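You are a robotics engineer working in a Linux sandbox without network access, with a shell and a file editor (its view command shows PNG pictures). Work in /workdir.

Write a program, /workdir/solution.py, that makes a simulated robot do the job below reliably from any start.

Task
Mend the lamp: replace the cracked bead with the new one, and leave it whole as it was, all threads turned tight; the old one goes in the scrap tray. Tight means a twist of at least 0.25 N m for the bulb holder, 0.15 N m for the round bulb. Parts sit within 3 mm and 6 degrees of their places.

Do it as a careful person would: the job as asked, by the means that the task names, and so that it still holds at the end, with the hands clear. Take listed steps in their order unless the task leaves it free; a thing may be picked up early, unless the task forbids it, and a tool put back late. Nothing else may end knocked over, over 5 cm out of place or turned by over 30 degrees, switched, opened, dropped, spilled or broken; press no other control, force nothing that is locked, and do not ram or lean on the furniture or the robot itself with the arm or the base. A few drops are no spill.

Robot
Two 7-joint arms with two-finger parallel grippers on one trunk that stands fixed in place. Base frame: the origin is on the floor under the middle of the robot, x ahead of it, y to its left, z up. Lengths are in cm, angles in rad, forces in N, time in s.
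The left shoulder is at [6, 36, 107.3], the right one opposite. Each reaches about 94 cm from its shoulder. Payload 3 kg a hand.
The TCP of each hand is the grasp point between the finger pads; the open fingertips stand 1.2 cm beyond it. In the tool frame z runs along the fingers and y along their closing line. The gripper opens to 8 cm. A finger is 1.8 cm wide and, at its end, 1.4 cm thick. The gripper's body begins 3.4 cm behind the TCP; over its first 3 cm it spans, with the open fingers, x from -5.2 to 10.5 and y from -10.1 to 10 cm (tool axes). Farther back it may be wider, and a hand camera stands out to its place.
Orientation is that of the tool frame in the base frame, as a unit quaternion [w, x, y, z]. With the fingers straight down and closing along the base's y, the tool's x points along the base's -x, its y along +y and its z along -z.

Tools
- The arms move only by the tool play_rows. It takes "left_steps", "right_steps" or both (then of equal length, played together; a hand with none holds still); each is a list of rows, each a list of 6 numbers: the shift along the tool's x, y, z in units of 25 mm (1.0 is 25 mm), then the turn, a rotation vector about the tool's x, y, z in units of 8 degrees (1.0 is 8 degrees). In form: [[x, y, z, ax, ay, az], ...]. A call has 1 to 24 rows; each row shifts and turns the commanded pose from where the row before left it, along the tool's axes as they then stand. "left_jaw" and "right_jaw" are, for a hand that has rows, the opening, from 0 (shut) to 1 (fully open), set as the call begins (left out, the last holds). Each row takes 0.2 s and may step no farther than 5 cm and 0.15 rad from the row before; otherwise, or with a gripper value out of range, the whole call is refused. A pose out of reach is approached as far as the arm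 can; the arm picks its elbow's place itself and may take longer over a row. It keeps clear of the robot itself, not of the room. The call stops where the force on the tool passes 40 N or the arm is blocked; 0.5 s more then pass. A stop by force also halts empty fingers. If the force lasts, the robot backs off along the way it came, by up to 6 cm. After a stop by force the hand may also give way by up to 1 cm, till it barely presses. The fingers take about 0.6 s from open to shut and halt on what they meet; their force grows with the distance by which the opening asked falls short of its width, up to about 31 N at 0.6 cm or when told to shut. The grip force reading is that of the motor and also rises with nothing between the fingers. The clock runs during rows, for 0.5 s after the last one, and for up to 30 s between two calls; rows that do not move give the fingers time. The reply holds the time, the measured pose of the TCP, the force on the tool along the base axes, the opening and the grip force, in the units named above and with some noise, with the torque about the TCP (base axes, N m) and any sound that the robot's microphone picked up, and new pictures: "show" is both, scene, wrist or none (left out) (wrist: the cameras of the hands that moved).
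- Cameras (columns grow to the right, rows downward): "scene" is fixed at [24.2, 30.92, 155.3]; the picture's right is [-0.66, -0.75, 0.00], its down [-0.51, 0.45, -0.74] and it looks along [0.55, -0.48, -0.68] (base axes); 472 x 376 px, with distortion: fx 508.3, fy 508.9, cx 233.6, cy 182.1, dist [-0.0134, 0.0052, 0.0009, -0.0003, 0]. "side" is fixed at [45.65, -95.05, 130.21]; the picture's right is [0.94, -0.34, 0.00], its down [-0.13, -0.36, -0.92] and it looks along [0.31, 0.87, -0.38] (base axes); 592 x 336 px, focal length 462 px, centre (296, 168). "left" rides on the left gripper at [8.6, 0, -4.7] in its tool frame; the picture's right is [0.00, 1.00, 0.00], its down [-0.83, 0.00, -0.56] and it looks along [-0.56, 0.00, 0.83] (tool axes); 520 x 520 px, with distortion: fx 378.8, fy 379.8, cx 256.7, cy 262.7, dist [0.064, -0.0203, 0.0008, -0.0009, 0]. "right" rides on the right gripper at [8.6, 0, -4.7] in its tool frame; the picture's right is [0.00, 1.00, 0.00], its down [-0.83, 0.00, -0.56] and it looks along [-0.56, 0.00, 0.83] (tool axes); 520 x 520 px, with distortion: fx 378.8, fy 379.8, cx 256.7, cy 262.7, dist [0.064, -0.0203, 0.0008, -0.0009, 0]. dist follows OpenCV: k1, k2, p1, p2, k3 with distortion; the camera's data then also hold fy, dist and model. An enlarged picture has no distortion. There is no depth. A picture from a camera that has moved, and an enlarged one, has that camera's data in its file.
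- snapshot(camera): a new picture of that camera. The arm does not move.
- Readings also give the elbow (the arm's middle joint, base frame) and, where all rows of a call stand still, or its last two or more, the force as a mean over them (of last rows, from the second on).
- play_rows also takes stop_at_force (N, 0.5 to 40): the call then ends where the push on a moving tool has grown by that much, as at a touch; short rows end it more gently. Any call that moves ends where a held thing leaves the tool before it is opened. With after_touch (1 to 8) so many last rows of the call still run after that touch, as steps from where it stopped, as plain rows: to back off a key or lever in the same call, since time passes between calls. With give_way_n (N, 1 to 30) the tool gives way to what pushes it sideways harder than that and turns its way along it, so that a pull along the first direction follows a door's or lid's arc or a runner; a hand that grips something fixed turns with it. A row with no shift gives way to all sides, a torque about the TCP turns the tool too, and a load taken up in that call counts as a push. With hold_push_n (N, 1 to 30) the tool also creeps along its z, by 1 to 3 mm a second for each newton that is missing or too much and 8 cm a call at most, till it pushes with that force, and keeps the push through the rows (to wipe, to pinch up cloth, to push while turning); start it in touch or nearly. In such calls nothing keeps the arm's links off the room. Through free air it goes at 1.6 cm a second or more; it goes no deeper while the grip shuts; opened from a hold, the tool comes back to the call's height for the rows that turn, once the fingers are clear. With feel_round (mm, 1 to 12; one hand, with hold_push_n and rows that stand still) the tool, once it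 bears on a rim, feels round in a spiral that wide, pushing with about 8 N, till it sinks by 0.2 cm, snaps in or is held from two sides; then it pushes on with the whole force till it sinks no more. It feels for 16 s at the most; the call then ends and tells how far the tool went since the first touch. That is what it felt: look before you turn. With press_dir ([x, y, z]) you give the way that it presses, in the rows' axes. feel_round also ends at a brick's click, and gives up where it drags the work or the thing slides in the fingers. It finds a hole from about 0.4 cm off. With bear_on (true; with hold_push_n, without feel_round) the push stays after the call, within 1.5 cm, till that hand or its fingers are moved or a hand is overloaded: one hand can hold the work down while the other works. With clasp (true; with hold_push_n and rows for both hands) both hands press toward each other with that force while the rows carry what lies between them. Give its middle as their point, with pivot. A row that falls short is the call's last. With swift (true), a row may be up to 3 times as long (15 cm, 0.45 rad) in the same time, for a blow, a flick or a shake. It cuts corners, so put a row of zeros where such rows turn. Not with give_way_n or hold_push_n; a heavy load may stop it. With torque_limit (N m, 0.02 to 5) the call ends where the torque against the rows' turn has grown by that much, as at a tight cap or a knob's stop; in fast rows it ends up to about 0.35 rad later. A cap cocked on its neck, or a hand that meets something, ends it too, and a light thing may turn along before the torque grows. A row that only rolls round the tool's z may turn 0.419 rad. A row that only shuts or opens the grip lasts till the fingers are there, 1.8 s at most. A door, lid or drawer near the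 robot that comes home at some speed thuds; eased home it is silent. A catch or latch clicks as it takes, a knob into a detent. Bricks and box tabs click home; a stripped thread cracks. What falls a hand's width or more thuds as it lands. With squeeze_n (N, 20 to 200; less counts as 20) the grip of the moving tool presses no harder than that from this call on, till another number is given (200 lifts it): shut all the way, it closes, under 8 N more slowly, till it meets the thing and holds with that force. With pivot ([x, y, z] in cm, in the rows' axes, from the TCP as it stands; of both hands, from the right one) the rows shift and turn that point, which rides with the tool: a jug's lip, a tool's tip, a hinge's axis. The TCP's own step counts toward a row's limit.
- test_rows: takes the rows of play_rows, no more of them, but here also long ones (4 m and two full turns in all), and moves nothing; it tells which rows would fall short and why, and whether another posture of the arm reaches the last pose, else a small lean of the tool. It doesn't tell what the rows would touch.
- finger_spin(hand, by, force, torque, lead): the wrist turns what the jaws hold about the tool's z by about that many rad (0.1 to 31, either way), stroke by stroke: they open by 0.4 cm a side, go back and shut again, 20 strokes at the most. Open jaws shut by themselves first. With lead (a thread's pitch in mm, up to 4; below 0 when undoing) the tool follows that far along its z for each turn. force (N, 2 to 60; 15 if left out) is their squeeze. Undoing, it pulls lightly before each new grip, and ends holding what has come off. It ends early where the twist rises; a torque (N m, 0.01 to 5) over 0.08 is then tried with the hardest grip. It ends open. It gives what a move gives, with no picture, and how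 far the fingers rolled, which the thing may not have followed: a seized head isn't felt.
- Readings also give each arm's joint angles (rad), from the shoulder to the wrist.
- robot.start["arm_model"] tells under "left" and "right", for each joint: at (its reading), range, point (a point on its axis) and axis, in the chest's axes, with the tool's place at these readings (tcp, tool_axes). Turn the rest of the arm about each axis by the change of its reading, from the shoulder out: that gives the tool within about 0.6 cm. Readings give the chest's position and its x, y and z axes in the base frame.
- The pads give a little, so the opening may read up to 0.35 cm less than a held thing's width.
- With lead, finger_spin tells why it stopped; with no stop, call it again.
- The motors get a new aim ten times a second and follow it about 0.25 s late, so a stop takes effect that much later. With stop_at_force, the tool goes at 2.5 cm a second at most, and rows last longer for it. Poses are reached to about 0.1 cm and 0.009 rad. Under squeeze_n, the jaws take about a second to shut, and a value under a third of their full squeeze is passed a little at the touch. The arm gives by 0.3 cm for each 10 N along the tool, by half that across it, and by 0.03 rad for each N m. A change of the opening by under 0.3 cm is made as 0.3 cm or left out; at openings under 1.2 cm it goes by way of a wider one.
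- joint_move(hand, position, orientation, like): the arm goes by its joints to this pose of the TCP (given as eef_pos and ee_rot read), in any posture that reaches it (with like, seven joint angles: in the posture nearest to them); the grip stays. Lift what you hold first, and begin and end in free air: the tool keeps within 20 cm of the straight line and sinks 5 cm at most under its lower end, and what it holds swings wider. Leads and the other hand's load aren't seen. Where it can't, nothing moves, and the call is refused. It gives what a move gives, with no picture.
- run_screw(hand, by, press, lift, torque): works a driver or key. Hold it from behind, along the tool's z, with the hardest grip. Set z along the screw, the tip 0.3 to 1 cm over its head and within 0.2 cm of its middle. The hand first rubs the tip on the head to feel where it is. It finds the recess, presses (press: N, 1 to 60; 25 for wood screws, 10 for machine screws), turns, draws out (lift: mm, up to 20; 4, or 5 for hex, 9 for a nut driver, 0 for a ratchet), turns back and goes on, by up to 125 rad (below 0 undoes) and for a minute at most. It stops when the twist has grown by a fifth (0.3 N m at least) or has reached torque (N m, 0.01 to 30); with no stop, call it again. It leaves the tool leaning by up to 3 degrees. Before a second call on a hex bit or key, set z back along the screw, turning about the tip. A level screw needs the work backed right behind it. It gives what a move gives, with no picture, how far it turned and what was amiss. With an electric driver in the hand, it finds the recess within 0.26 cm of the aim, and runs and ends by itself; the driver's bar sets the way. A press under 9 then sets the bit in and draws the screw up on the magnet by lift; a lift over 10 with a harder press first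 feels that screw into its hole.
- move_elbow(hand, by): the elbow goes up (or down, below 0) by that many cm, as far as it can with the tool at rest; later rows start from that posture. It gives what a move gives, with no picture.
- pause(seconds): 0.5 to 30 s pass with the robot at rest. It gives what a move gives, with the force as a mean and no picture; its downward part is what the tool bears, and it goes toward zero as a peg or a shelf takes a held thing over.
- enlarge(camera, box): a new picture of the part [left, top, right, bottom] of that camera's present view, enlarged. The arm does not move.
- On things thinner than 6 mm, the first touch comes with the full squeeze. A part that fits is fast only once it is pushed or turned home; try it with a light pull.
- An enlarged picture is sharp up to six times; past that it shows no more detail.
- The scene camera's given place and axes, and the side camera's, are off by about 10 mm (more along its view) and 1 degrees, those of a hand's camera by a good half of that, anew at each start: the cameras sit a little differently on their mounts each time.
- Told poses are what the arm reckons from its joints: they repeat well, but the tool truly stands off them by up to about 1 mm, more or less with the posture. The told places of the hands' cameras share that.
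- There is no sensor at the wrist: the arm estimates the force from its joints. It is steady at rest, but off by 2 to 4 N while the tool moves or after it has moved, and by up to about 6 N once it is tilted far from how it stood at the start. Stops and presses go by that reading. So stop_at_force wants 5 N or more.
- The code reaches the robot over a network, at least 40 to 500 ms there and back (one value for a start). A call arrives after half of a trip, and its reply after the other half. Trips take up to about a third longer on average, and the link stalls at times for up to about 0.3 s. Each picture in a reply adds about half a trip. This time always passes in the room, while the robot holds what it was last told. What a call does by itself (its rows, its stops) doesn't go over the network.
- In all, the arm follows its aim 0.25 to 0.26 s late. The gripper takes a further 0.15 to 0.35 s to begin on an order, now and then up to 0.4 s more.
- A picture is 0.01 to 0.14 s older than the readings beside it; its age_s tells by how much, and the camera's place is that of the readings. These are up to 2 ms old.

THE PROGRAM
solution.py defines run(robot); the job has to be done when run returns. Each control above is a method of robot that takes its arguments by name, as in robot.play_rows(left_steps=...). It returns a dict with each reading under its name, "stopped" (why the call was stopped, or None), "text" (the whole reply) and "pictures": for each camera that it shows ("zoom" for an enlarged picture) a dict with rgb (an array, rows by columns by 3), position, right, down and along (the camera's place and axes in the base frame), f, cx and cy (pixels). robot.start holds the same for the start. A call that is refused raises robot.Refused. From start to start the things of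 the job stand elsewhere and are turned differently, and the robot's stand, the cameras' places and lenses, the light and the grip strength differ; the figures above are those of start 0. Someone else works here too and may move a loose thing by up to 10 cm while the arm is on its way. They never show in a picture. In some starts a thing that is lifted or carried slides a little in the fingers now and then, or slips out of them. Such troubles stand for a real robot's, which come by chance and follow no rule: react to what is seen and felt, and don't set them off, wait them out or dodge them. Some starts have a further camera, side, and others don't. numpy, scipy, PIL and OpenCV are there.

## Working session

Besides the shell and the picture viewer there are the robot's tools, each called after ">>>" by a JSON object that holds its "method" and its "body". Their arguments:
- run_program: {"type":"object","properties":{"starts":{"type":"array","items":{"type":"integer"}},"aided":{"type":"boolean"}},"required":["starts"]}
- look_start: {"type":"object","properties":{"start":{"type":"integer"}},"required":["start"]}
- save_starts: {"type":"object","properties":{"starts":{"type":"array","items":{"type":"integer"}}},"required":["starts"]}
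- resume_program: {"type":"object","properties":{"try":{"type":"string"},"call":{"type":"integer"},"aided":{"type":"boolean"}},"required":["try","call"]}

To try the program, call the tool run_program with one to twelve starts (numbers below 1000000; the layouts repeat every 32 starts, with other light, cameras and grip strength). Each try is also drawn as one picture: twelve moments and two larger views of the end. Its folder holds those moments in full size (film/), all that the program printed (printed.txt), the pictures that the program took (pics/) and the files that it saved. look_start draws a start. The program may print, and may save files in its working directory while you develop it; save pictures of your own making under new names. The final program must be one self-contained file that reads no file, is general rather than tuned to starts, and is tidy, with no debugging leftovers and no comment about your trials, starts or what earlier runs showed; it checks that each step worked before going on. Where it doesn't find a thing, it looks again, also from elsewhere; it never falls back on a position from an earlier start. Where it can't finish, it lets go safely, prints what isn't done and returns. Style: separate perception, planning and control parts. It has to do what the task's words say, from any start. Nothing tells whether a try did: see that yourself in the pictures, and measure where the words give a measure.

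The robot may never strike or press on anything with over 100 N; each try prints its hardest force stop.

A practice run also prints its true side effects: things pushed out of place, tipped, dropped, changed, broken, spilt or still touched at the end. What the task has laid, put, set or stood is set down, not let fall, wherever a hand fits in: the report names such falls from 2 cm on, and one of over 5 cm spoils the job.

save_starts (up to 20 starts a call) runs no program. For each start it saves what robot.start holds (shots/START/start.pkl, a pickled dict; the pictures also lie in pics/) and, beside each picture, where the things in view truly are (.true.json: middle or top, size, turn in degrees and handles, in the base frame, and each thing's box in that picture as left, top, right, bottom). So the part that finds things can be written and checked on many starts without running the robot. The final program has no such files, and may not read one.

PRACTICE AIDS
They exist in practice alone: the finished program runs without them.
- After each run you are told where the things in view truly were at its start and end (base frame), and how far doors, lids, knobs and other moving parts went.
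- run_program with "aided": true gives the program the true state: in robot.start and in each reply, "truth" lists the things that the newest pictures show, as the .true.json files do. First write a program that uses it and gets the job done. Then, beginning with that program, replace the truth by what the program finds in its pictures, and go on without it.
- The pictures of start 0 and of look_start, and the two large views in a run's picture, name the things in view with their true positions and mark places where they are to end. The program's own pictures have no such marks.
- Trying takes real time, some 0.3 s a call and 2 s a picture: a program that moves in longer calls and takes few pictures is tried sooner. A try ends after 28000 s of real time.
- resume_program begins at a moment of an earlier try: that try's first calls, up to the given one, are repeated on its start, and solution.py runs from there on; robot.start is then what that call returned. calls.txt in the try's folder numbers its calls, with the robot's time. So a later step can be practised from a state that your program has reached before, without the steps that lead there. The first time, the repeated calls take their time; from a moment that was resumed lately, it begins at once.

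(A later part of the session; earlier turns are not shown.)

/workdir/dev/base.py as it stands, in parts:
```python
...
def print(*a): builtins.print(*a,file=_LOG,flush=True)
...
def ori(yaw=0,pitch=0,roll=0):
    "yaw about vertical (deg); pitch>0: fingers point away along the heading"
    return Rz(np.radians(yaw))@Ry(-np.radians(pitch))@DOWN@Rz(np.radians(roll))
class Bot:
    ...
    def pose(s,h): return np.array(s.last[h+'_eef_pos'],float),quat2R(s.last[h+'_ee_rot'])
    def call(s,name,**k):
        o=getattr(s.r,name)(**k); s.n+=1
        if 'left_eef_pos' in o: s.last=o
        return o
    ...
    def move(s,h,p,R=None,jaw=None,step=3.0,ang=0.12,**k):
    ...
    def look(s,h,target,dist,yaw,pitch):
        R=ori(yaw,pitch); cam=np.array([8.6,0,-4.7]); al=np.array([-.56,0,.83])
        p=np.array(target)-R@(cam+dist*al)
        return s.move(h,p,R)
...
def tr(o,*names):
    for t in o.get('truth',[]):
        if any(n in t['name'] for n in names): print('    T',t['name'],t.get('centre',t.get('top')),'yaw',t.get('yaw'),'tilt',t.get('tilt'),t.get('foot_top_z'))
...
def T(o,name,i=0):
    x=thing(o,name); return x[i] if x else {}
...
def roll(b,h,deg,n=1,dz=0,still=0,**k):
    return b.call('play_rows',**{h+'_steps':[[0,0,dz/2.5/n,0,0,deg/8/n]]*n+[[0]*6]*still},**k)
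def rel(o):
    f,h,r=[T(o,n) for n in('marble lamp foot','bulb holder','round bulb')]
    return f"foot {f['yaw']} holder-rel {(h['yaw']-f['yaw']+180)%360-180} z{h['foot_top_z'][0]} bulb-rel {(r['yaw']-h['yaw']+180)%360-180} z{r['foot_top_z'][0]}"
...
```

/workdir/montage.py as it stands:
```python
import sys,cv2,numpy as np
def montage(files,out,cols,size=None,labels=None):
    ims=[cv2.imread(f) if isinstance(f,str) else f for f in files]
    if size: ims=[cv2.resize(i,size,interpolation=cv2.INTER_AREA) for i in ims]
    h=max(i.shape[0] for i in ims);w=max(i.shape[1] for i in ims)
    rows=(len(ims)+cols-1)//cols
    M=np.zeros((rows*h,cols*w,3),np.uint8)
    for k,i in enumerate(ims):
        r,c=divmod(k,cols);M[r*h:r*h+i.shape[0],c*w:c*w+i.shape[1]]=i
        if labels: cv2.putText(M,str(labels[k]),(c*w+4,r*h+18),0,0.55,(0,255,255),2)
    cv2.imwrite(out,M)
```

```bash
cd /workdir; cat >> dev/base.py <<'E'
def go(b,h,p,R=None,jaw=None,tol=0.035,**k):
    o=b.move(h,p,R,jaw=jaw,**k)
    for i in range(2):
        q,Q=b.pose(h)
        if np.linalg.norm(q-np.array(p))<tol or o['stopped']: break
        o=b.move(h,p,R)
    return o
def shift(b,h,d,n=1,still=0,**k):
    p,R=b.pose(h); r=[float(x) for x in R.T@np.array(d,float)/2.5/n]+[0,0,0]
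    return b.call('play_rows',**{h+'_steps':[r]*n+[[0]*6]*still},**k)
def jaw(b,h,w,**k):
    o=b.call('play_rows',**{h+'_steps':[[0]*6],h+'_jaw':w/8},**k); print('   jaw',w,'->',o[h+'_width'],o[h+'_grip_force'],'F',o[h+'_wrist_force']); return o
def yawof(R): return np.degrees(np.arctan2(-R[1,0],-R[0,0]))
def zoom_at(b,h,P,half):
    p,R=b.pose(h); c=R.T@(np.array(P)-p)-[8.6,0,-4.7]
    z=c@[-.56,0,.83]; u=257+379*c[1]/z; v=262+379*(c@[-.83,0,-.56])/z; s=379*half/z
    u=min(max(u,s),520-s); v=min(max(v,s),520-s)
    return b.call('enlarge',camera=h,box=[int(u-s),int(v-s),int(u+s),int(v+s)])
E
cat > dev/e11.py <<'E'
def run(robot):
    b=Bot(robot); h='right'
    L=np.array(T(robot.start,'round bulb')['centre'][:2])
    b.move('left',[32,22,117],ori())
    b.move(h,[*L,104],ori())
    o=b.call('snapshot',camera='scene')
    turned=0; z=92.8; free=False
    for k in range(9):
        a=np.degrees(1.3-b.last['right_joint angles'][6])
        roll(b,h,a,n=int(abs(a)/22)+1)
        go(b,h,[*L,z+turned/3600],ori(yawof(b.pose(h)[1])),jaw=0.7)
        jaw(b,h,0)
        for part in ([240] if turned<1100 else [60]*4):
            o=roll(b,h,-part,n=int(part/22)+1,dz=-part/3600,still=2); turned+=part
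            f0=o['right_mean force']; z0=o['right_eef_pos'][2]
            print(turned,o['time'],o['right_eef_pos'],f0,o['right_moment'],o['right_joint angles'],rel(o))
            if turned>1100:
                o=shift(b,h,[0,0,0.25],still=2); print('   lift',o['right_eef_pos'][2]-z0,o['right_mean force'],rel(o))
                if o['right_mean force'][2]>-4: free=True;break
                shift(b,h,[0,0,-0.25])
        if free: break
        jaw(b,h,5.6)
    o=shift(b,h,[0,0,2],n=4,still=2,show='wrist'); print('lifted',o['right_mean force']); tr(o,'foot','holder','bulb','shade','collar')
    a=np.degrees(0-b.last['right_joint angles'][6]); roll(b,h,a,n=int(abs(a)/12)+1)
    p,R=b.pose(h); top=p[2]-T(b.last,'bulb holder')['foot_top_z'][0]; print('tcp above holder foot',top)
    P=L+[-6,-19]
    b.move(h,[*P,p[2]],ori(),show='wrist')
    go(b,h,[*P,74+top+0.4],ori(),show='wrist')
    for i in range(8):
        o=shift(b,h,[0,0,-0.1],still=2); print('down',o['right_eef_pos'],o['right_mean force'],T(o,'bulb holder'))
        if o['right_mean force'][2]>2: break
    jaw(b,h,6)
    o=b.move(h,[*P,100],ori(),show='wrist'); tr(o,'foot','holder','bulb','shade','collar')
    b.move(h,[*L,95],ori(),show='wrist')
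    zoom_at(b,h,[*L,86],2.2)
    b.look(h,[*L,86.5],16,0,45); zoom_at(b,h,[*L,86],1.6)
    o=b.move(h,[*L,95],ori(),show='wrist');tr(o,'foot','holder','bulb','shade','collar','ring','bead')
E
cat dev/base.py dev/e11.py > solution.py
```

```text
(no output)
```

>>> {"method": "run_program", "body": {"starts": [0], "aided": true}}

```text
start 0: the program ran to its end; ended at 97 s after 52 calls; force stops 1, the hardest at 49 N; side effects: none; picture: runs/013_start0/film.png
truly, at the start (base frame, cm): marble lamp foot middle [70.8, -19.7, 80.5], turned -109.0 degrees; orange bead middle [70.6, -19.6, 77.9], turned -109.0 degrees; brass ring middle [70.6, -19.6, 80.1], turned -109.0 degrees; new bead middle [71.9, 0.8, 75.7], turned 101.0 degrees; brass ring middle [70.6, -19.6, 84.5], turned -109.0 degrees; black collar middle [70.6, -19.6, 85.6], turned -109.0 degrees; green enamel shade middle [70.6, -19.6, 89.1], turned -109.0 degrees; bulb holder middle [70.6, -19.6, 87.9], turned -109.0 degrees; round bulb middle [70.6, -19.6, 91.5], turned -109.0 degrees; cracked bead middle [70.6, -19.6, 82.3], turned -109.0 degrees; scrap top [86.3, -7.6, 74.4], turned -60.0 degrees
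truly, at the end (base frame, cm): marble lamp foot middle [64.6, -38.5, 80.5], turned 68.0 degrees; orange bead middle [64.9, -38.6, 77.9], turned 68.0 degrees; brass ring middle [64.9, -38.6, 80.1], turned 68.0 degrees; new bead middle [71.9, 0.8, 75.7], turned 101.0 degrees; brass ring middle [64.9, -38.6, 84.5], turned 68.0 degrees; black collar middle [64.9, -38.6, 85.6], turned 68.0 degrees; green enamel shade middle [64.9, -38.6, 89.4], turned 156.0 degrees; bulb holder middle [64.8, -38.6, 88.2], turned 175.0 degrees; round bulb middle [64.8, -38.6, 91.9], turned 175.0 degrees; cracked bead middle [64.9, -38.6, 82.3], turned 68.0 degrees; scrap top [86.3, -7.6, 74.4], turned -60.0 degrees; bulb stand middle [85.0, -28.0, 75.0], turned -90.0 degrees; scrap tray middle [86.3, -7.6, 75.1], turned -60.0 degrees; silver valve middle [85.2, -49.7, 79.1], turned -90.0 degrees; lamp leaflet middle [106.5, -21.8, 87.3], turned -89.0 degrees; orange valve middle [92.4, -46.4, 79.1], turned -90.0 degrees
```

```bash
cd /workdir; cut -c1-240 runs/013_start0/log.txt | head -60
```

```text
[1] t=2.1 move left -> [ 32  22 117] err [ 0.    0.03 -0.03] ang 0.26 F [0.3, -2.1, 0.6] w 8.0 0.0
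[2] t=5.3 move right -> [ 70.6 -19.6 104. ] err [0.  0.  0.1] ang 0.11 F [0.4, 0.5, 0.1] w 8.0 0.0
[5] t=8.9 move right -> [ 70.6 -19.6  92.8] err [0.02 0.03 0.11] ang 0.28 F [0.4, 0.6, 1.4] w 5.62 0.0
[6] t=9.9 move right -> [ 70.6 -19.6  92.8] err [ 0.01  0.   -0.01] ang 0.54 F [-0.3, 0.8, 0.7] w 5.62 0.0
   jaw 0 -> 4.33 30.9 F [-0.7, 0.8, 0.5]
240 15.6 [70.6, -19.62, 92.84] [-0.11, -0.5, -0.03] [0.14, -0.08, 0.1] [-0.354, 0.641, 0.712, 1.709, -0.49, 0.981, -2.628] foot -109.0 holder-rel -121.0 z86.2 bulb-rel 0.0 z88.2
   jaw 5.6 -> 5.62 0.0 F [-0.5, -0.6, 0.4]
[11] t=20.8 move right -> [ 70.6   -19.6    92.867] err [-0.04   0.     0.003] ang 0.48 F [0.3, -0.4, -0.4] w 5.62 0.0
[12] t=21.8 move right -> [ 70.6   -19.6    92.867] err [ 0.07  -0.06   0.003] ang 0.22 F [0.4, -0.2, 0.0] w 5.62 0.1
[13] t=22.8 move right -> [ 70.6   -19.6    92.867] err [-0.07   0.03  -0.017] ang 0.47 F [0.8, -0.2, -0.3] w 5.62 0.1
   jaw 0 -> 4.33 30.6 F [-1.9, -2.3, 0.5]
480 28.3 [70.64, -19.59, 92.96] [2.57, -1.54, -0.28] [0.03, -0.17, -0.01] [-0.375, 0.651, 0.74, 1.703, -0.511, 0.993, -2.878] foot -109.0 holder-rel 120.0 z86.3 bulb-rel 0.0 z88.2
   jaw 5.6 -> 5.62 0.1 F [0.9, 0.4, 0.4]
[18] t=33.7 move right -> [ 70.6   -19.6    92.933] err [-0.03   0.02   0.037] ang 0.74 F [0.6, 0.0, 0.1] w 5.62 0.1
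[19] t=34.7 move right -> [ 70.6   -19.6    92.933] err [ 0.05  -0.03  -0.053] ang 0.3 F [0.6, 0.7, -0.1] w 5.62 0.1
[20] t=35.7 move right -> [ 70.6   -19.6    92.933] err [-0.03   0.04   0.067] ang 0.53 F [1.2, 0.6, -0.5] w 5.62 0.0
   jaw 0 -> 4.33 31.1 F [-0.2, 0.6, -0.5]
720 40.8 [70.57, -19.49, 93.07] [-0.77, 3.19, -1.02] [-0.24, -0.09, 0.15] [-0.387, 0.653, 0.756, 1.71, -0.524, 0.988, -2.871] foot -105.0 holder-rel -4.0 z86.4 bulb-rel 0.0 z88.3
   jaw 5.6 -> 5.62 0.1 F [-0.2, -0.3, -0.9]
[25] t=46.2 move right -> [ 70.6 -19.6  93. ] err [ 0.06 -0.01  0.07] ang 0.56 F [0.2, 0.5, -0.8] w 5.62 0.0
[26] t=47.2 move right -> [ 70.6 -19.6  93. ] err [-0.02  0.06 -0.04] ang 0.25 F [0.1, 0.4, -0.8] w 5.62 0.2
[27] t=48.2 move right -> [ 70.6 -19.6  93. ] err [ 0.06 -0.02 -0.05] ang 0.51 F [0.6, 0.0, -1.0] w 5.62 0.0
   jaw 0 -> 4.33 31.0 F [3.7, 1.9, -0.9]
960 53.5 [70.47, -19.55, 93.09] [-2.27, 1.23, 0.9] [-0.03, 0.03, 0.13] [-0.38, 0.646, 0.745, 1.71, -0.504, 0.99, -2.892] foot -105.0 holder-rel -124.0 z86.5 bulb-rel 0.0 z88.4
   jaw 5.6 -> 5.62 0.0 F [1.3, 0.2, 0.2]
[32] t=58.7 move right -> [ 70.6   -19.6    93.067] err [-0.02   0.05   0.013] ang 0.53 F [0.2, -0.7, 0.0] w 5.62 0.0
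[33] t=59.7 move right -> [ 70.6   -19.6    93.067] err [-0.01  -0.05  -0.067] ang 0.34 F [0.5, -0.7, -0.4] w 5.62 0.1
[34] t=60.7 move right -> [ 70.6   -19.6    93.067] err [-0.03  -0.05   0.023] ang 0.48 F [0.3, -0.2, -1.3] w 5.62 0.0
   jaw 0 -> 4.33 30.3 F [3.5, 1.0, -0.6]
1200 66.0 [70.61, -19.77, 93.26] [-2.99, -3.56, 0.02] [-0.21, 0.02, 0.03] [-0.367, 0.639, 0.728, 1.703, -0.499, 0.997, -2.882] foot -95.0 holder-rel 106.0 z86.6 bulb-rel 0.0 z88.5
   lift -0.010000000000005116 [-1.3, -2.63, -3.71] foot -95.0 holder-rel 106.0 z86.6 bulb-rel 0.0 z88.5
lifted [0.1, 0.33, -11.56]
    T marble lamp foot [70.8, -19.6, 82.8] yaw -95.0 tilt 1 [76.1, 89.5]
    T black collar [70.7, -19.5, 87.8] yaw -95.0 tilt 1 [87.2, 88.5]
    T green enamel shade [70.8, -19.5, 91.6] yaw -7.0 tilt 1 [90.3, 92.9]
    T bulb holder [70.8, -19.5, 90.4] yaw 11.0 tilt 1 [88.7, 92.2]
    T round bulb [70.8, -19.5, 94.1] yaw 11.0 tilt 1 [90.6, 97.6]
    T bulb stand [85.0, -28.0, 75.0] yaw -90.0 tilt 0 [74.0, 76.0]
tcp above holder foot 6.719999999999999
[40] t=75.6 move right -> [ 64.6  -38.6   95.42] err [-0.17 -0.02  0.02] ang 0.49 F [0.7, 0.2, -12.2] w 4.33 30.8
STOPPED stopped in row 4 (right hand): the force on the tool passed its limit at 49 N (the readings are from after the stop); the commanded pose is now the measured one
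[41] t=77.2 move right -> [ 64.6  -38.6   81.12] err [ 0.36 -0.05 12.02] ang 1.47 F [-1.3, 1.6, -6.5] w 4.33 31.0
down [64.94, -38.64, 93.14] [-0.91, 1.2, -4.01] {'name': 'bulb holder', 'centre': [64.8, -38.6, 88.2], 'size': [3.8, 3.8, 3.4], 'yaw': 175.0, 'tilt': 0, 'foot_top_z': [86.5, 89.9]}
down [64.94, -38.64, 93.13] [-0.86, 1.16, -1.09] {'name': 'bulb holder', 'centre': [64.8, -38.6, 88.2], 'size': [3.8, 3.8, 3.4], 'yaw': 175.0, 'tilt': 0, 'foot_top_z': [86.5, 89.9]}
down [64.94, -38.64, 93.13] [-0.71, 1.09, 1.88] {'name': 'bulb holder', 'centre': [64.8, -38.6, 88.2], 'size': [3.8, 3.8, 3.4], 'yaw': 175.0, 'tilt': 0, 'foot_top_z': [86.5, 89.9]}
down [64.94, -38.64, 93.13] [-0.96, 0.97, 4.26] {'name': 'bulb holder', 'centre': [64.8, -38.6, 88.2], 'size': [3.8, 3.8, 3.4], 'yaw': 175.0, 'tilt': 0, 'foot_top_z': [86.5, 89.9]}
   jaw 6 -> 6.04 0.0 F [0.2, 0.3, -0.5]
[47] t=87.0 move right -> [ 64.6 -38.6 100. ] err [ 0.05  0.03 -0.58] ang 0.4 F [0.6, 0.8, -1.2] w 6.04 0.1
    T marble lamp foot [64.6, -38.5, 80.5] yaw 68.0 tilt 0 [74.0, 87.1]
    T black collar [64.9, -38.6, 85.6] yaw 68.0 tilt 0 [85.0, 86.2]
    T green enamel shade [64.9, -38.6, 89.4] yaw 156.0 tilt 0 [88.2, 90.6]
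    T bulb holder [64.8, -38.6, 88.2] yaw 175.0 tilt 0 [86.5, 89.9]
    T round bulb [64.8, -38.6, 91.9] yaw 175.0 tilt 0 [88.4, 95.3]
    T bulb stand [85.0, -28.0, 75.0] yaw -90.0 tilt 0 [74.0, 76.0]
[48] t=89.4 move right -> [ 70.6 -19.6  95. ] err [-0.04  0.01 -0.08] ang 0.43 F [0.7, 0.6, 0.2] w 6.04 0.1
[50] t=93.4 move right -> [ 64.278 -19.6    92.312] err [ 0.012 -0.12  -0.052] ang 0.12 F [1.3, 1.7, 0.1] w 6.04 0.1
[52] t=96.7 move right -> [ 70.6 -19.6  95. ] err [-0.05  0.03  0.  ] ang 0.53 F [1.1, -0.5, -0.4] w 6.04 0.0
    T marble lamp foot [64.6, -38.5, 80.5] yaw 68.0 tilt 0 [74.0, 87.1]
    T orange bead [64.9, -38.6, 77.9] yaw 68.0 tilt 0 [76.2, 79.6]
    T brass ring [64.9, -38.6, 80.1] yaw 68.0 tilt 0 [79.6, 80.6]
```

```bash
cd /workdir; cat > dev/e11.py <<'E'
def run(robot):
    b=Bot(robot); h='right'
    L=np.array(T(robot.start,'round bulb')['centre'][:2])
    b.move('left',[32,22,117],ori())
    b.move(h,[*L,104],ori()); print(b.last['right_joint angles'])
    o=b.call('snapshot',camera='scene')
    turned=0; z=92.8; free=False
    for k in range(11):
        a=np.degrees(0.85-b.last['right_joint angles'][6])
        roll(b,h,a,n=int(abs(a)/22)+1); print(b.last['right_joint angles'],b.last['right_eef_pos'])
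        if k==0: b.move(h,[*L,z+turned/3600],ori(yawof(b.pose(h)[1])),jaw=0.7)
        jaw(b,h,0)
        o=shift(b,h,[0,0,-0.3],still=2); print('  press',o['right_mean force'])
        for part in [190]:
            o=roll(b,h,-part,n=int(part/22)+1,dz=-part/3600,still=2); turned+=part
            f0=o['right_mean force']; z0=o['right_eef_pos'][2]
            print(turned,o['time'],o['right_eef_pos'],f0,o['right_moment'],o['right_joint angles'],rel(o))
            if turned>1100:
                o=shift(b,h,[0,0,0.75],n=2,still=2); print('   lift',o['right_eef_pos'][2]-z0,o['right_mean force'],rel(o))
                if o['right_mean force'][2]>-5 and o['right_eef_pos'][2]-z0>0.3: free=True;break
                shift(b,h,[0,0,-0.45])
            else: shift(b,h,[0,0,0.3])
        if free: break
        jaw(b,h,5.6)
    o=shift(b,h,[0,0,2],n=4,still=2,show='wrist'); print('lifted',o['right_mean force']); tr(o,'foot','holder','bulb','shade','collar')
    if o['right_mean force'][2]<-6: return
    a=np.degrees(0-b.last['right_joint angles'][6]); roll(b,h,a,n=int(abs(a)/12)+1)
    p,R=b.pose(h); top=p[2]-T(b.last,'bulb holder')['foot_top_z'][0]; print('tcp above holder foot',top)
    P=L+[-3,-17]
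    b.move(h,[*P,p[2]],ori(),show='wrist')
    b.move(h,[*P,74+top+0.4],ori(),show='wrist')
    for i in range(8):
        o=shift(b,h,[0,0,-0.1],still=2); print('down',o['right_eef_pos'],o['right_mean force'],T(o,'bulb holder'))
        if o['right_mean force'][2]>2: break
    jaw(b,h,6)
    o=b.move(h,[*P,100],ori(),show='wrist'); tr(o,'foot','holder','bulb','shade','collar')
    b.move(h,[*L,95],ori(),show='wrist')
    zoom_at(b,h,[*L,86],2.2)
    b.look(h,[*L,86.5],16,0,45); zoom_at(b,h,[*L,86],1.6)
    o=b.move(h,[*L,95],ori(),show='wrist');tr(o,'foot','holder','bulb','shade','collar','ring','bead')
E
cat dev/base.py dev/e11.py > solution.py
```

```text
(no output)
```

>>> {"method": "run_program", "body": {"starts": [0,3], "aided": true}}

```text
start 0: the program ran to its end; ended at 129 s after 69 calls; force stops 0; side effects: none; picture: runs/014_start0/film.png
truly, at the start (base frame, cm): marble lamp foot middle [70.8, -19.7, 80.5], turned -109.0 degrees; orange bead middle [70.6, -19.6, 77.9], turned -109.0 degrees; brass ring middle [70.6, -19.6, 80.1], turned -109.0 degrees; new bead middle [71.9, 0.8, 75.7], turned 101.0 degrees; brass ring middle [70.6, -19.6, 84.5], turned -109.0 degrees; black collar middle [70.6, -19.6, 85.6], turned -109.0 degrees; green enamel shade middle [70.6, -19.6, 89.1], turned -109.0 degrees; bulb holder middle [70.6, -19.6, 87.9], turned -109.0 degrees; round bulb middle [70.6, -19.6, 91.5], turned -109.0 degrees; cracked bead middle [70.6, -19.6, 82.3], turned -109.0 degrees; scrap top [86.3, -7.6, 74.4], turned -60.0 degrees
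truly, at the end (base frame, cm): marble lamp foot middle [70.9, -19.8, 80.5], turned -109.0 degrees; orange bead middle [70.7, -19.7, 77.9], turned -109.0 degrees; brass ring middle [70.7, -19.7, 80.1], turned -109.0 degrees; new bead middle [71.9, 0.8, 75.7], turned 101.0 degrees; brass ring middle [70.7, -19.7, 84.5], turned -109.0 degrees; black collar middle [70.7, -19.7, 85.6], turned -109.0 degrees; green enamel shade middle [67.6, -36.6, 76.9], turned 140.0 degrees; bulb holder middle [67.6, -36.6, 75.7], turned 158.0 degrees; round bulb middle [67.6, -36.6, 79.3], turned 158.0 degrees; cracked bead middle [70.7, -19.7, 82.3], turned -109.0 degrees; scrap top [86.3, -7.6, 74.4], turned -60.0 degrees; bulb stand middle [85.0, -28.0, 75.0], turned -90.0 degrees; scrap tray middle [86.3, -7.6, 75.1], turned -60.0 degrees; silver valve middle [85.2, -49.7, 79.1], turned -90.0 degrees; lamp leaflet middle [106.5, -21.8, 87.3], turned -89.0 degrees; orange valve middle [92.4, -46.4, 79.1], turned -90.0 degrees

start 3: the program ran to its end; ended at 120 s after 70 calls; force stops 0; side effects: none; picture: runs/014_start3/film.png
truly, at the start (base frame, cm): marble lamp foot middle [76.7, -24.4, 80.5], turned -94.0 degrees; orange bead middle [76.5, -24.4, 77.9], turned -94.0 degrees; brass ring middle [76.5, -24.4, 80.1], turned -94.0 degrees; new bead middle [68.8, -11.5, 75.7], turned 173.0 degrees; brass ring middle [76.5, -24.4, 84.5], turned -94.0 degrees; black collar middle [76.5, -24.4, 85.6], turned -94.0 degrees; green enamel shade middle [76.5, -24.4, 89.1], turned -94.0 degrees; bulb holder middle [76.5, -24.4, 87.9], turned -94.0 degrees; round bulb middle [76.5, -24.4, 91.5], turned -94.0 degrees; cracked bead middle [76.5, -24.4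, 82.3], turned -94.0 degrees; scrap top [86.2, -6.7, 74.4], turned -73.0 degrees; drying tea towel middle [73.9, 34.8, 118.6], its own corners [[74.4, 23.9, 106.8], [74.6, 45.9, 108.5], [73.3, 44.8, 107.4], [73.7, 22.9, 109.3]], 6% lying open; drying tea towel middle [82.0, 34.1, 95.2], its own corners [[83.3, 21.8, 85.4], [83.2, 44.2, 85.2], [81.4, 45.7, 84.1], [81.3, 23.3, 83.9]], 5% lying open
truly, at the end (base frame, cm): marble lamp foot middle [76.6, -24.3, 80.5], turned -95.0 degrees; orange bead middle [76.4, -24.3, 77.9], turned -95.0 degrees; brass ring middle [76.4, -24.3, 80.1], turned -95.0 degrees; new bead middle [68.8, -11.5, 75.7], turned 173.0 degrees; brass ring middle [76.4, -24.3, 84.5], turned -94.0 degrees; black collar middle [76.4, -24.3, 85.6], turned -95.0 degrees; green enamel shade middle [73.4, -41.5, 76.9], turned 163.0 degrees; bulb holder middle [73.4, -41.5, 75.7], turned -177.0 degrees; round bulb middle [73.4, -41.5, 79.3], turned -177.0 degrees; cracked bead middle [76.4, -24.3, 82.3], turned -95.0 degrees; scrap top [86.2, -6.7, 74.4], turned -73.0 degrees; bulb stand middle [90.0, -33.0, 75.0], turned -90.0 degrees; scrap tray middle [86.2, -6.7, 75.1], turned -73.0 degrees; lamp leaflet middle [110.3, -21.9, 87.3], turned -86.0 degrees; silver valve middle [90.2, -54.7, 79.1], turned -90.0 degrees; orange valve middle [97.4, -51.4, 79.1], turned -90.0 degrees
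```

```bash
cd /workdir; for s in 0 3; do grep -v jaw runs/014_start$s/log.txt | cut -c1-220 | head -64; done
```

```text
[1] t=2.1 move left -> [ 32  22 117] err [ 0.    0.03 -0.03] ang 0.26 F [0.3, -2.1, 0.6] w 8.0 0.0
[2] t=5.3 move right -> [ 70.6 -19.6 104. ] err [0.  0.  0.1] ang 0.11 F [0.4, 0.5, 0.1] w 8.0 0.0
[0.131, 0.391, 0.138, 1.616, -0.059, 1.14, 0.286]
[0.194, 0.386, 0.063, 1.623, -0.026, 1.133, 0.834] [70.59, -19.58, 104.02]
[5] t=8.6 move right -> [ 70.6 -19.6  92.8] err [0.02 0.   0.05] ang 0.37 F [0.0, 0.0, 0.5] w 5.62 0.0
  press [-2.16, -0.42, 5.21]
190 15.3 [70.57, -19.64, 92.92] [-0.49, 0.34, 6.64] [-0.11, -0.17, -0.01] [-0.269, 0.595, 0.602, 1.719, -0.401, 0.949, -2.258] foot -109.0 holder-rel -170.0 z86.2 bulb-rel 0.0 z88.1
[0.192, 0.511, 0.063, 1.724, -0.042, 0.911, 0.642] [70.63, -19.64, 92.89]
  press [-1.28, -0.43, 4.85]
380 26.6 [70.54, -19.62, 93.02] [-2.77, 0.08, 5.36] [-0.05, 0.08, 0.04] [-0.302, 0.609, 0.644, 1.716, -0.433, 0.965, -2.447] foot -109.0 holder-rel 20.0 z86.3 bulb-rel 0.0 z88.2
[0.183, 0.506, 0.073, 1.73, -0.047, 0.904, 0.628] [70.64, -19.7, 93.04]
  press [-1.5, 0.02, 5.36]
570 37.7 [70.57, -19.62, 93.09] [-3.77, -0.78, 6.7] [0.16, -0.09, 0.08] [-0.307, 0.609, 0.649, 1.716, -0.436, 0.963, -2.457] foot -109.0 holder-rel -150.0 z86.3 bulb-rel 0.0 z88.2
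[0.18, 0.506, 0.079, 1.73, -0.051, 0.908, 0.621] [70.6, -19.64, 93.12]
  press [-1.62, 0.37, 4.33]
760 49.3 [70.61, -19.65, 93.16] [-1.83, -0.83, 4.19] [0.08, -0.1, -0.01] [-0.314, 0.611, 0.658, 1.714, -0.443, 0.967, -2.463] foot -109.0 holder-rel 40.0 z86.4 bulb-rel 0.0 z88.3
[0.173, 0.506, 0.086, 1.726, -0.051, 0.913, 0.623] [70.62, -19.72, 93.21]
  press [-1.14, -0.14, 4.92]
950 60.4 [70.61, -19.63, 93.3] [-0.99, -0.46, 5.36] [-0.03, 0.18, 0.1] [-0.311, 0.609, 0.656, 1.714, -0.44, 0.969, -2.461] foot -109.0 holder-rel -131.0 z86.4 bulb-rel 0.0 z88.3
[0.173, 0.506, 0.086, 1.726, -0.051, 0.915, 0.618] [70.58, -19.68, 93.22]
  press [-0.92, -0.2, 4.61]
1140 71.5 [70.6, -19.63, 93.35] [-1.65, -0.93, 5.12] [0.06, 0.01, 0.0] [-0.314, 0.611, 0.66, 1.71, -0.443, 0.972, -2.464] foot -109.0 holder-rel 59.0 z86.5 bulb-rel 0.0 z88.4
   lift 0.05000000000001137 [0.23, 0.34, -10.9] foot -109.0 holder-rel 60.0 z86.5 bulb-rel 0.0 z88.4
[0.171, 0.503, 0.087, 1.728, -0.056, 0.913, 0.625] [70.63, -19.63, 93.38]
  press [-1.74, -0.82, 5.11]
1330 84.2 [70.66, -19.64, 93.43] [-0.53, -1.22, 3.07] [0.03, -0.04, 0.06] [-0.314, 0.611, 0.663, 1.707, -0.443, 0.979, -2.466] foot -109.0 holder-rel -111.0 z86.5 bulb-rel 0.0 z88.5
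   lift 0.029999999999986926 [1.03, -0.68, -11.73] foot -109.0 holder-rel -112.0 z86.6 bulb-rel 0.0 z88.5
[0.169, 0.501, 0.091, 1.73, -0.058, 0.911, 0.621] [70.6, -19.65, 93.43]
  press [-2.14, -1.9, 5.03]
1520 96.9 [70.72, -19.7, 93.48] [1.85, -0.87, 3.03] [-0.03, -0.05, 0.03] [-0.318, 0.611, 0.665, 1.709, -0.449, 0.976, -2.463] foot -109.0 holder-rel 78.0 z86.6 bulb-rel 0.0 z88.5
   lift 0.46999999999999886 [1.86, -0.41, -2.93] foot -109.0 holder-rel 78.0 z87.0 bulb-rel 0.0 z88.9
lifted [1.04, 0.65, -2.66]
    T marble lamp foot [70.9, -19.8, 80.5] yaw -109.0 tilt 0 [74.0, 87.1]
    T black collar [70.7, -19.7, 85.6] yaw -109.0 tilt 0 [85.0, 86.2]
    T green enamel shade [70.6, -19.6, 92.0] yaw -49.0 tilt 1 [90.7, 93.2]
    T bulb holder [70.6, -19.6, 90.8] yaw -31.0 tilt 1 [89.0, 92.5]
    T round bulb [70.5, -19.6, 94.4] yaw -31.0 tilt 1 [90.9, 97.9]
    T bulb stand [85.0, -28.0, 75.0] yaw -90.0 tilt 0 [74.0, 76.0]
tcp above holder foot 6.900000000000006
[56] t=105.9 move right -> [ 67.6 -36.6  96. ] err [-0.09  0.05  0.09] ang 0.16 F [-0.8, -0.5, -1.1] w 4.29 30.9
[57] t=107.8 move right -> [ 67.6 -36.6  81.3] err [-0.03  0.   -0.02] ang 0.36 F [0.3, 0.0, -0.5] w 4.29 30.7
down [67.54, -36.62, 81.13] [-0.18, 0.12, -1.1] {'name': 'bulb holder', 'centre': [67.6, -36.6, 75.9], 'size': [3.8, 3.8, 3.4], 'yaw': 158.0, 'tilt': 1, 'foot_top_z': [74.2, 77.7]}
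down [67.54, -36.57, 81.04] [-0.12, -0.34, -1.07] {'name': 'bulb holder', 'centre': [67.6, -36.6, 75.8], 'size': [3.8, 3.8, 3.4], 'yaw': 158.0, 'tilt': 1, 'foot_top_z': [74.1, 77.6]}
down [67.56, -36.59, 80.93] [-0.33, -0.05, -0.36] {'name': 'bulb holder', 'centre': [67.6, -36.6, 75.7], 'size': [3.8, 3.8, 3.4], 'yaw': 158.0, 'tilt': 1, 'foot_top_z': [74.0, 77.5]}
down [67.56, -36.59, 80.93] [-0.12, -0.01, -0.2] {'name': 'bulb holder', 'centre': [67.6, -36.6, 75.7], 'size': [3.8, 3.8, 3.4], 'yaw': 158.0, 'tilt': 1, 'foot_top_z': [74.0, 77.4]}
down [67.56, -36.59, 80.93] [-0.93, -0.14, 2.53] {'name': 'bulb holder', 'centre': [67.6, -36.6, 75.7], 'size': [3.8, 3.8, 3.4], 'yaw': 158.0, 'tilt': 1, 'foot_top_z': [74.0, 77.4]}
[64] t=118.6 move right -> [ 67.6 -36.6 100. ] err [-0.06 -0.01  0.05] ang 0.43 F [-0.4, 0.2, -0.9] w 5.97 0.0
    T marble lamp foot [70.9, -19.8, 80.5] yaw -109.0 tilt 0 [74.0, 87.1]
    T black collar [70.7, -19.7, 85.6] yaw -109.0 tilt 0 [85.0, 86.2]
    T green enamel shade [67.6, -36.6, 76.9] yaw 140.0 tilt 0 [75.7, 78.1]
    T bulb holder [67.6, -36.6, 75.7] yaw 158.0 tilt 0 [74.0, 77.4]
    T round bulb [67.6, -36.6, 79.3] yaw 158.0 tilt 0 [75.9, 82.8]
    T bulb stand [85.0, -28.0, 75.0] yaw -90.0 tilt 0 [74.0, 76.0]
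[65] t=121.0 move right -> [ 70.6 -19.6  95. ] err [0.14 0.03 0.  ] ang 0.49 F [0.4, -0.3, -0.7] w 5.97 0.0
[67] t=125.0 move right -> [ 64.278 -19.6    92.312] err [-0.028 -0.14  -0.092] ang 0.42 F [0.9, 1.1, -0.3] w 5.97 0.1
[69] t=128.9 move right -> [ 70.6 -19.6  95. ] err [0.   0.13 0.22] ang 0.26 F [0.8, 0.2, -1.0] w 5.97 0.1
    T marble lamp foot [70.9, -19.8, 80.5] yaw -109.0 tilt 0 [74.0, 87.1]
    T orange bead [70.7, -19.7, 77.9] yaw -109.0 tilt 0 [76.2, 79.6]
    T brass ring [70.7, -19.7, 80.1] yaw -109.0 tilt 0 [79.6, 80.6]
    T new bead [71.9, 0.8, 75.7] yaw 101.0 tilt 0 [74.0, 77.4]
    T brass ring [70.7, -19.7, 84.5] yaw -109.0 tilt 0 [84.0, 85.0]
    T black collar [70.7, -19.7, 85.6] yaw -109.0 tilt 0 [85.0, 86.2]
    T green enamel shade [67.6, -36.6, 76.9] yaw 140.0 tilt 0 [75.7, 78.1]
    T bulb holder [67.6, -36.6, 75.7] yaw 158.0 tilt 0 [74.0, 77.4]
[1] t=3.2 move left -> [ 32  22 117] err [ 0.04 -0.04 -0.04] ang 0.2 F [0.9, -0.6, -0.1] w 8.0 0.0
[2] t=6.1 move right -> [ 76.5 -24.4 104. ] err [-0.01  0.06  0.18] ang 0.11 F [-0.4, -1.0, -1.1] w 8.0 0.0
[0.094, 0.559, 0.094, 1.349, -0.054, 1.237, 0.192]
[0.168, 0.552, -0.005, 1.36, 0.003, 1.227, 0.822] [76.46, -24.38, 104.15]
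[5] t=9.0 move right -> [ 76.5 -24.4  92.8] err [-0.04  0.03 -0.12] ang 0.11 F [0.2, -0.5, -1.8] w 5.6 0.1
  press [2.05, 0.61, 4.37]
190 14.9 [76.66, -24.4, 92.87] [2.16, -0.57, 3.4] [0.2, -0.25, -0.36] [-0.253, 0.74, 0.546, 1.464, -0.415, 1.051, -2.276] foot -94.0 holder-rel -170.0 z86.2 bulb-rel 0.0 z88.1
[0.166, 0.658, -0.002, 1.48, -0.002, 1.005, 0.637] [76.47, -24.35, 92.86]
  press [1.72, 0.57, 4.01]
380 26.2 [76.62, -24.39, 92.92] [4.79, 0.17, 1.86] [0.08, 0.12, -0.15] [-0.262, 0.742, 0.559, 1.466, -0.422, 1.051, -2.461] foot -94.0 holder-rel 21.0 z86.3 bulb-rel 0.0 z88.2
[0.178, 0.653, -0.019, 1.487, 0.014, 1.0, 0.625] [76.42, -24.37, 92.95]
  press [-1.39, -1.49, 5.54]
570 37.4 [76.67, -24.39, 93.01] [3.97, -2.03, 3.86] [0.15, 0.11, -0.19] [-0.25, 0.738, 0.543, 1.461, -0.41, 1.056, -2.473] foot -94.0 holder-rel -150.0 z86.3 bulb-rel 0.0 z88.2
[0.188, 0.654, -0.031, 1.484, 0.024, 1.004, 0.621] [76.48, -24.4, 93.03]
  press [3.36, 0.71, 3.59]
760 47.4 [76.59, -24.41, 93.07] [4.07, -0.15, 4.23] [0.12, 0.19, -0.21] [-0.264, 0.74, 0.562, 1.464, -0.424, 1.056, -2.457] foot -94.0 holder-rel 40.0 z86.4 bulb-rel 0.0 z88.3
[0.176, 0.656, -0.016, 1.477, 0.005, 1.012, 0.623] [76.47, -24.37, 93.12]
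  press [-1.74, -0.26, 4.56]
950 57.9 [76.6, -24.39, 93.13] [3.85, -1.61, 2.44] [0.21, 0.05, -0.08] [-0.253, 0.733, 0.546, 1.464, -0.412, 1.054, -2.477] foot -94.0 holder-rel -130.0 z86.4 bulb-rel 0.0 z88.4
[0.185, 0.651, -0.03, 1.482, 0.021, 1.007, 0.623] [76.5, -24.41, 93.28]
  press [-2.4, 1.57, 3.82]
1140 68.5 [76.65, -24.41, 93.28] [2.31, -0.41, 3.3] [0.12, -0.11, -0.13] [-0.265, 0.738, 0.564, 1.461, -0.424, 1.061, -2.456] foot -94.0 holder-rel 60.0 z86.5 bulb-rel 0.0 z88.4
   lift 0.030000000000001137 [2.37, -0.77, -9.31] foot -95.0 holder-rel 61.0 z86.5 bulb-rel 0.0 z88.4
[0.173, 0.653, -0.012, 1.478, 0.007, 1.011, 0.632] [76.52, -24.43, 93.31]
  press [-1.1, -1.06, 4.23]
1330 80.4 [76.5, -24.46, 93.32] [0.77, -0.96, 1.87] [-0.18, 0.24, 0.0] [-0.255, 0.73, 0.548, 1.466, -0.41, 1.059, -2.47] foot -95.0 holder-rel -109.0 z86.5 bulb-rel 0.0 z88.5
   lift 0.0 [1.64, -0.5, -10.88] foot -95.0 holder-rel -109.0 z86.6 bulb-rel 0.0 z88.5
[0.161, 0.651, 0.003, 1.478, -0.003, 1.016, 0.637] [76.45, -24.37, 93.34]
  press [-2.68, -1.84, 6.07]
1520 92.2 [76.47, -24.34, 93.37] [0.67, 0.91, 2.85] [-0.2, 0.0, -0.14] [-0.264, 0.735, 0.562, 1.463, -0.415, 1.066, -2.466] foot -95.0 holder-rel 81.0 z86.6 bulb-rel 0.0 z88.5
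   lift 0.46999999999999886 [0.67, -0.07, -2.03] foot -95.0 holder-rel 81.0 z87.0 bulb-rel 0.0 z88.9
lifted [-0.12, 0.14, -0.86]
    T marble lamp foot [76.6, -24.3, 80.5] yaw -95.0 tilt 0 [74.0, 87.1]
    T black collar [76.4, -24.3, 85.6] yaw -95.0 tilt 0 [85.0, 86.2]
    T green enamel shade [76.4, -24.4, 92.0] yaw -34.0 tilt 0 [90.7, 93.2]
    T bulb holder [76.4, -24.4, 90.8] yaw -14.0 tilt 0 [89.1, 92.5]
    T round bulb [76.4, -24.4, 94.4] yaw -14.0 tilt 0 [91.0, 97.9]
    T bulb stand [90.0, -33.0, 75.0] yaw -90.0 tilt 0 [74.0, 76.0]
tcp above holder foot 6.8300000000000125
[56] t=100.5 move right -> [ 73.5  -41.4   95.93] err [-0.12  0.08  0.02] ang 0.38 F [-1.1, 0.1, -1.7] w 4.32 30.1
[57] t=102.2 move right -> [ 73.5  -41.4   81.23] err [ 0.08 -0.11  0.06] ang 0.26 F [0.1, -0.2, -1.6] w 4.32 29.8
down [73.55, -41.54, 81.07] [0.1, -0.34, -1.82] {'name': 'bulb holder', 'centre': [73.4, -41.5, 76.0], 'size': [3.8, 3.8, 3.4], 'yaw': -177.0, 'tilt': 1, 'foot_top_z': [74.2, 77.7]}
down [73.55, -41.53, 81.03] [0.81, -0.09, -1.49] {'name': 'bulb holder', 'centre': [73.4, -41.5, 75.9], 'size': [3.8, 3.8, 3.4], 'yaw': -177.0, 'tilt': 1, 'foot_top_z': [74.2, 77.7]}
down [73.53, -41.55, 80.87] [-0.95, -0.57, -1.11] {'name': 'bulb holder', 'centre': [73.4, -41.5, 75.8], 'size': [3.8, 3.8, 3.4], 'yaw': -177.0, 'tilt': 1, 'foot_top_z': [74.0, 77.5]}
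down [73.53, -41.54, 80.82] [-0.63, -0.95, -1.67] {'name': 'bulb holder', 'centre': [73.4, -41.5, 75.7], 'size': [3.8, 3.8, 3.4], 'yaw': -177.0, 'tilt': 1, 'foot_top_z': [74.0, 77.5]}
down [73.55, -41.53, 80.82] [-1.06, -0.92, 0.28] {'name': 'bulb holder', 'centre': [73.4, -41.5, 75.7], 'size': [3.8, 3.8, 3.4], 'yaw': -177.0, 'tilt': 1, 'foot_top_z': [74.0, 77.4]}
down [73.55, -41.53, 80.82] [-0.88, -0.92, 2.11] {'name': 'bulb holder', 'centre': [73.4, -41.5, 75.7], 'size': [3.8, 3.8, 3.4], 'yaw': -177.0, 'tilt': 1, 'foot_top_z': [74.0, 77.4]}
[65] t=113.2 move right -> [ 73.5 -41.4 100. ] err [-0.05 -0.01  0.01] ang 0.28 F [0.3, -2.1, -0.4] w 6.02 0.1
    T marble lamp foot [76.6, -24.3, 80.5] yaw -95.0 tilt 0 [74.0, 87.1]
    T black collar [76.4, -24.3, 85.6] yaw -95.0 tilt 0 [85.0, 86.2]
    T green enamel shade [73.4, -41.5, 76.9] yaw 163.0 tilt 0 [75.7, 78.1]
    T bulb holder [73.4, -41.5, 75.7] yaw -177.0 tilt 0 [74.0, 77.4]
    T round bulb [73.4, -41.5, 79.3] yaw -177.0 tilt 0 [75.9, 82.8]
    T bulb stand [90.0, -33.0, 75.0] yaw -90.0 tilt 0 [74.0, 76.0]
[66] t=115.2 move right -> [ 76.5 -24.4  95. ] err [-0.01 -0.05  0.04] ang 0.28 F [0.7, -0.5, 1.0] w 6.02 0.2
[68] t=117.5 move right -> [ 70.178 -24.4    92.312] err [-0.128  0.06  -0.022] ang 0.63 F [0.7, -0.5, -0.9] w 6.02 0.0
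[70] t=119.9 move right -> [ 76.5 -24.4  95. ] err [ 0.09 -0.01  0.08] ang 0.41 F [0.4, -0.6, -0.2] w 6.02 0.2
    T marble lamp foot [76.6, -24.3, 80.5] yaw -95.0 tilt 0 [74.0, 87.1]
    T orange bead [76.4, -24.3, 77.9] yaw -95.0 tilt 0 [76.2, 79.6]
    T brass ring [76.4, -24.3, 80.1] yaw -95.0 tilt 0 [79.6, 80.6]
    T new bead [68.8, -11.5, 75.7] yaw 173.0 tilt 0 [74.0, 77.4]
    T brass ring [76.4, -24.3, 84.5] yaw -94.0 tilt 0 [84.0, 85.0]
    T black collar [76.4, -24.3, 85.6] yaw -95.0 tilt 0 [85.0, 86.2]
    T green enamel shade [73.4, -41.5, 76.9] yaw 163.0 tilt 0 [75.7, 78.1]
```

```bash
cd /workdir; ls runs/014_start0/pics | grep png; python -c "
from montage import *
import glob
f=sorted(glob.glob('runs/014_start0/pics/0[5-9]*.png'))
montage(f,'view/a.png',4,labels=[x[-13:] for x in f])"
```

```text
000_left.png
000_right.png
000_scene.png
000_side.png
004_scene.png
071_right.png
074_right.png
075_right.png
084_right.png
085_right.png
086_zoom.png
089_zoom.png
090_right.png
```

View /workdir/view/a.png

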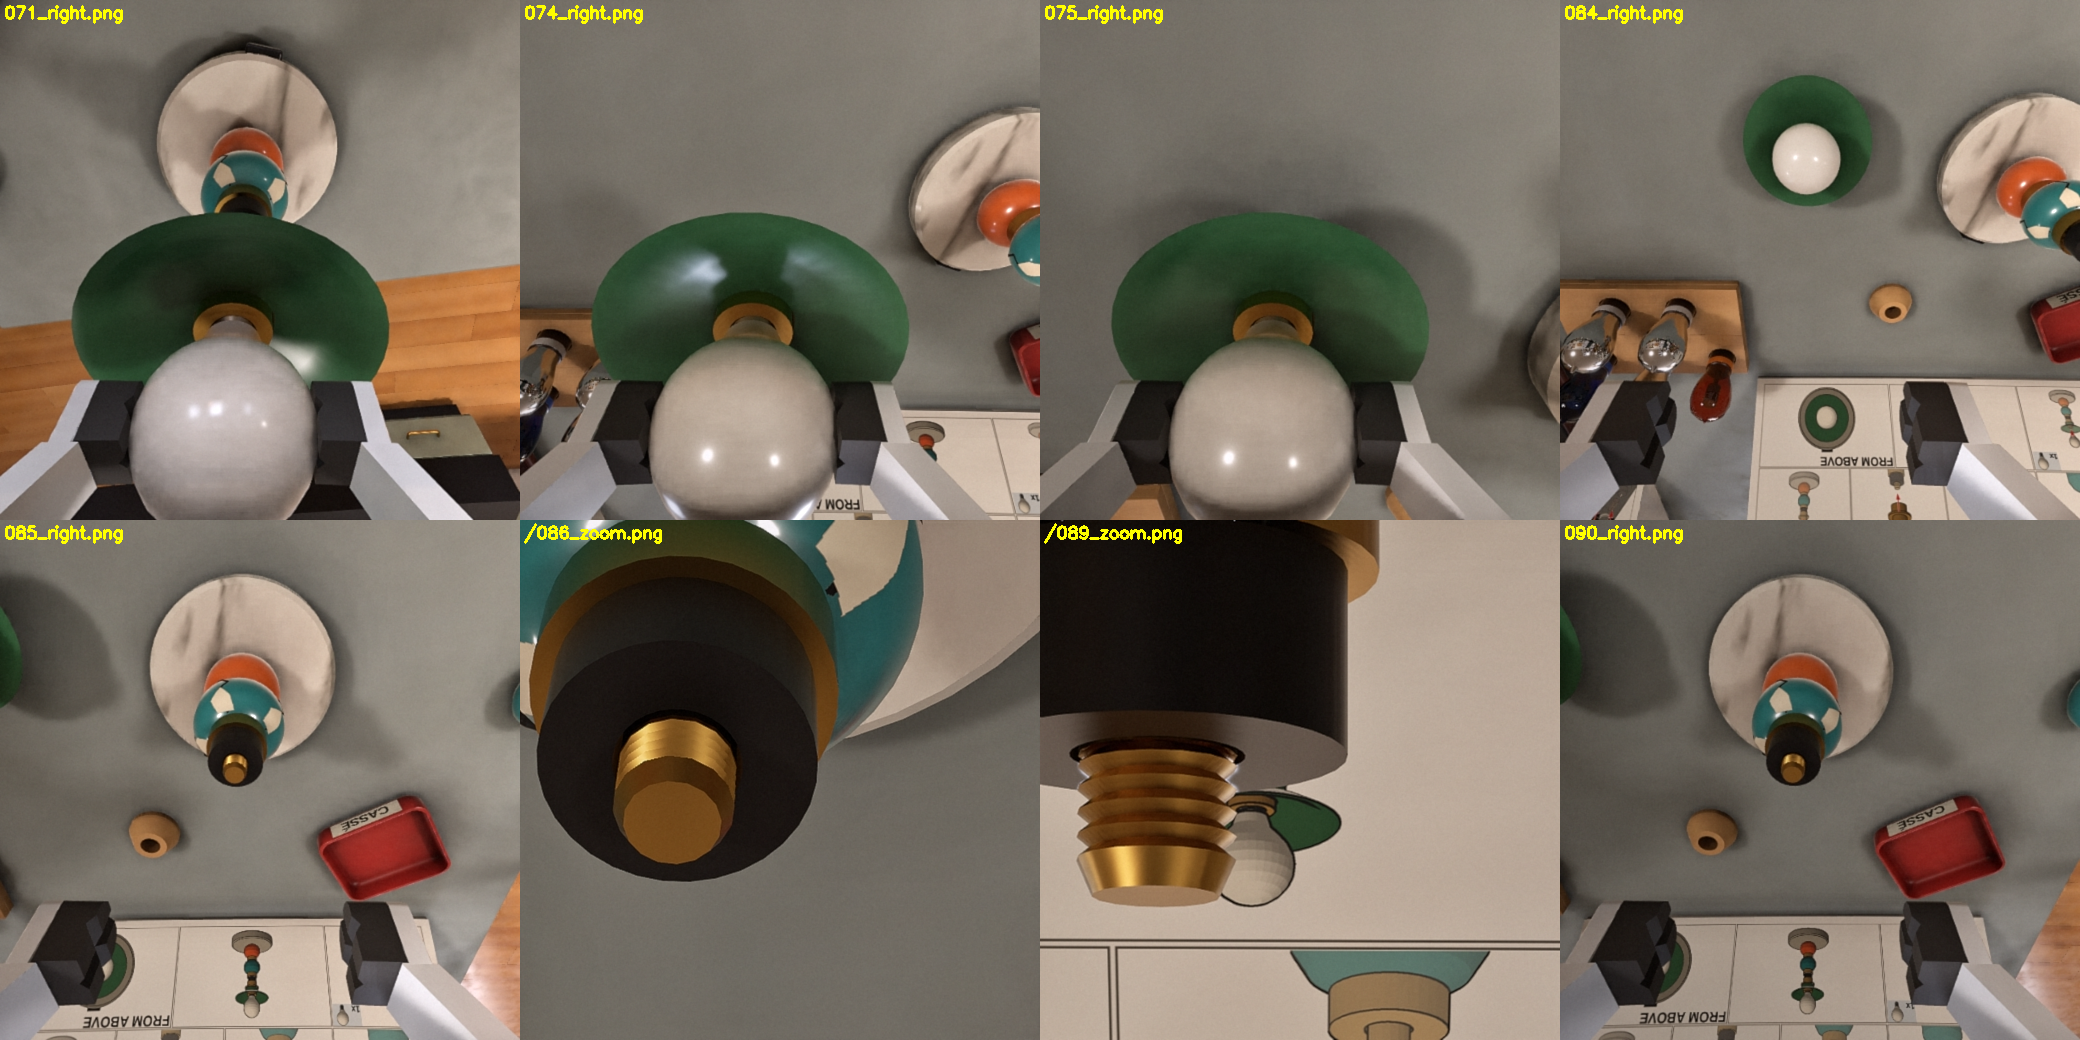

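```bash
cd /workdir; tail -3 runs/014_start0/calls.txt; cat > dev/e12.py <<'E'
def run(robot):
    b=Bot(robot); h='right'
    o=b.call('snapshot',camera=h)
    L=np.array(T(o,'black collar')['centre'][:2])
    def touch(name,i=0):
        for k in range(8):
            o=shift(b,h,[0,0,-0.12],still=2); print('  down',o['right_eef_pos'],o['right_mean force'])
            if o['right_mean force'][2]>f0+2.5: break
    spots={'black collar':(L+[-6,-27],85.0,1.2),'brass ring':(L+[2,-26],84.0,1.0)}
    for name,(P,z,ht) in spots.items():
        b.move(h,[*L,z+1.4],ori(),jaw=0.55,show='wrist')
        jaw(b,h,0); b.call('snapshot',camera=h)
        o=b.move(h,[*L,89.5],ori(),step=0.6,show='wrist'); tr(o,'foot','collar','ring','bead')
        zoom_at(b,h,[*L,88],2.5)
        b.move(h,[*P,90],ori())
        o=b.move(h,[*P,75.4+0.4],ori(),show='wrist'); f0=o['right_wrist_force'][2]
        touch(name); jaw(b,h,4.4)
        o=b.move(h,[*P,82],ori(),show='wrist'); tr(o,'collar','ring')
        b.move(h,[*P,92],ori()); b.move(h,[*L,92],ori(),show='wrist')
    zoom_at(b,h,[*L,85],3)
    b.move(h,[*L,84.5],ori(),jaw=0.75,show='wrist')
    for k in range(12):
        o=shift(b,h,[0,0,-0.12],still=2); print('  palm',o['right_eef_pos'],o['right_mean force'])
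        if o['right_mean force'][2]>3: break
    shift(b,h,[0,0,0.35]); print(b.last['right_eef_pos'])
    jaw(b,h,0); b.call('snapshot',camera=h)
    o=b.move(h,[*L,91],ori(),step=0.6,show='wrist'); tr(o,'foot','ring','bead')
    zoom_at(b,h,[*L,88],3.5)
E
cat dev/base.py dev/e12.py > solution.py
```

```text
67 125.0 s play_rows
68 125.3 s enlarge
69 128.9 s play_rows
```

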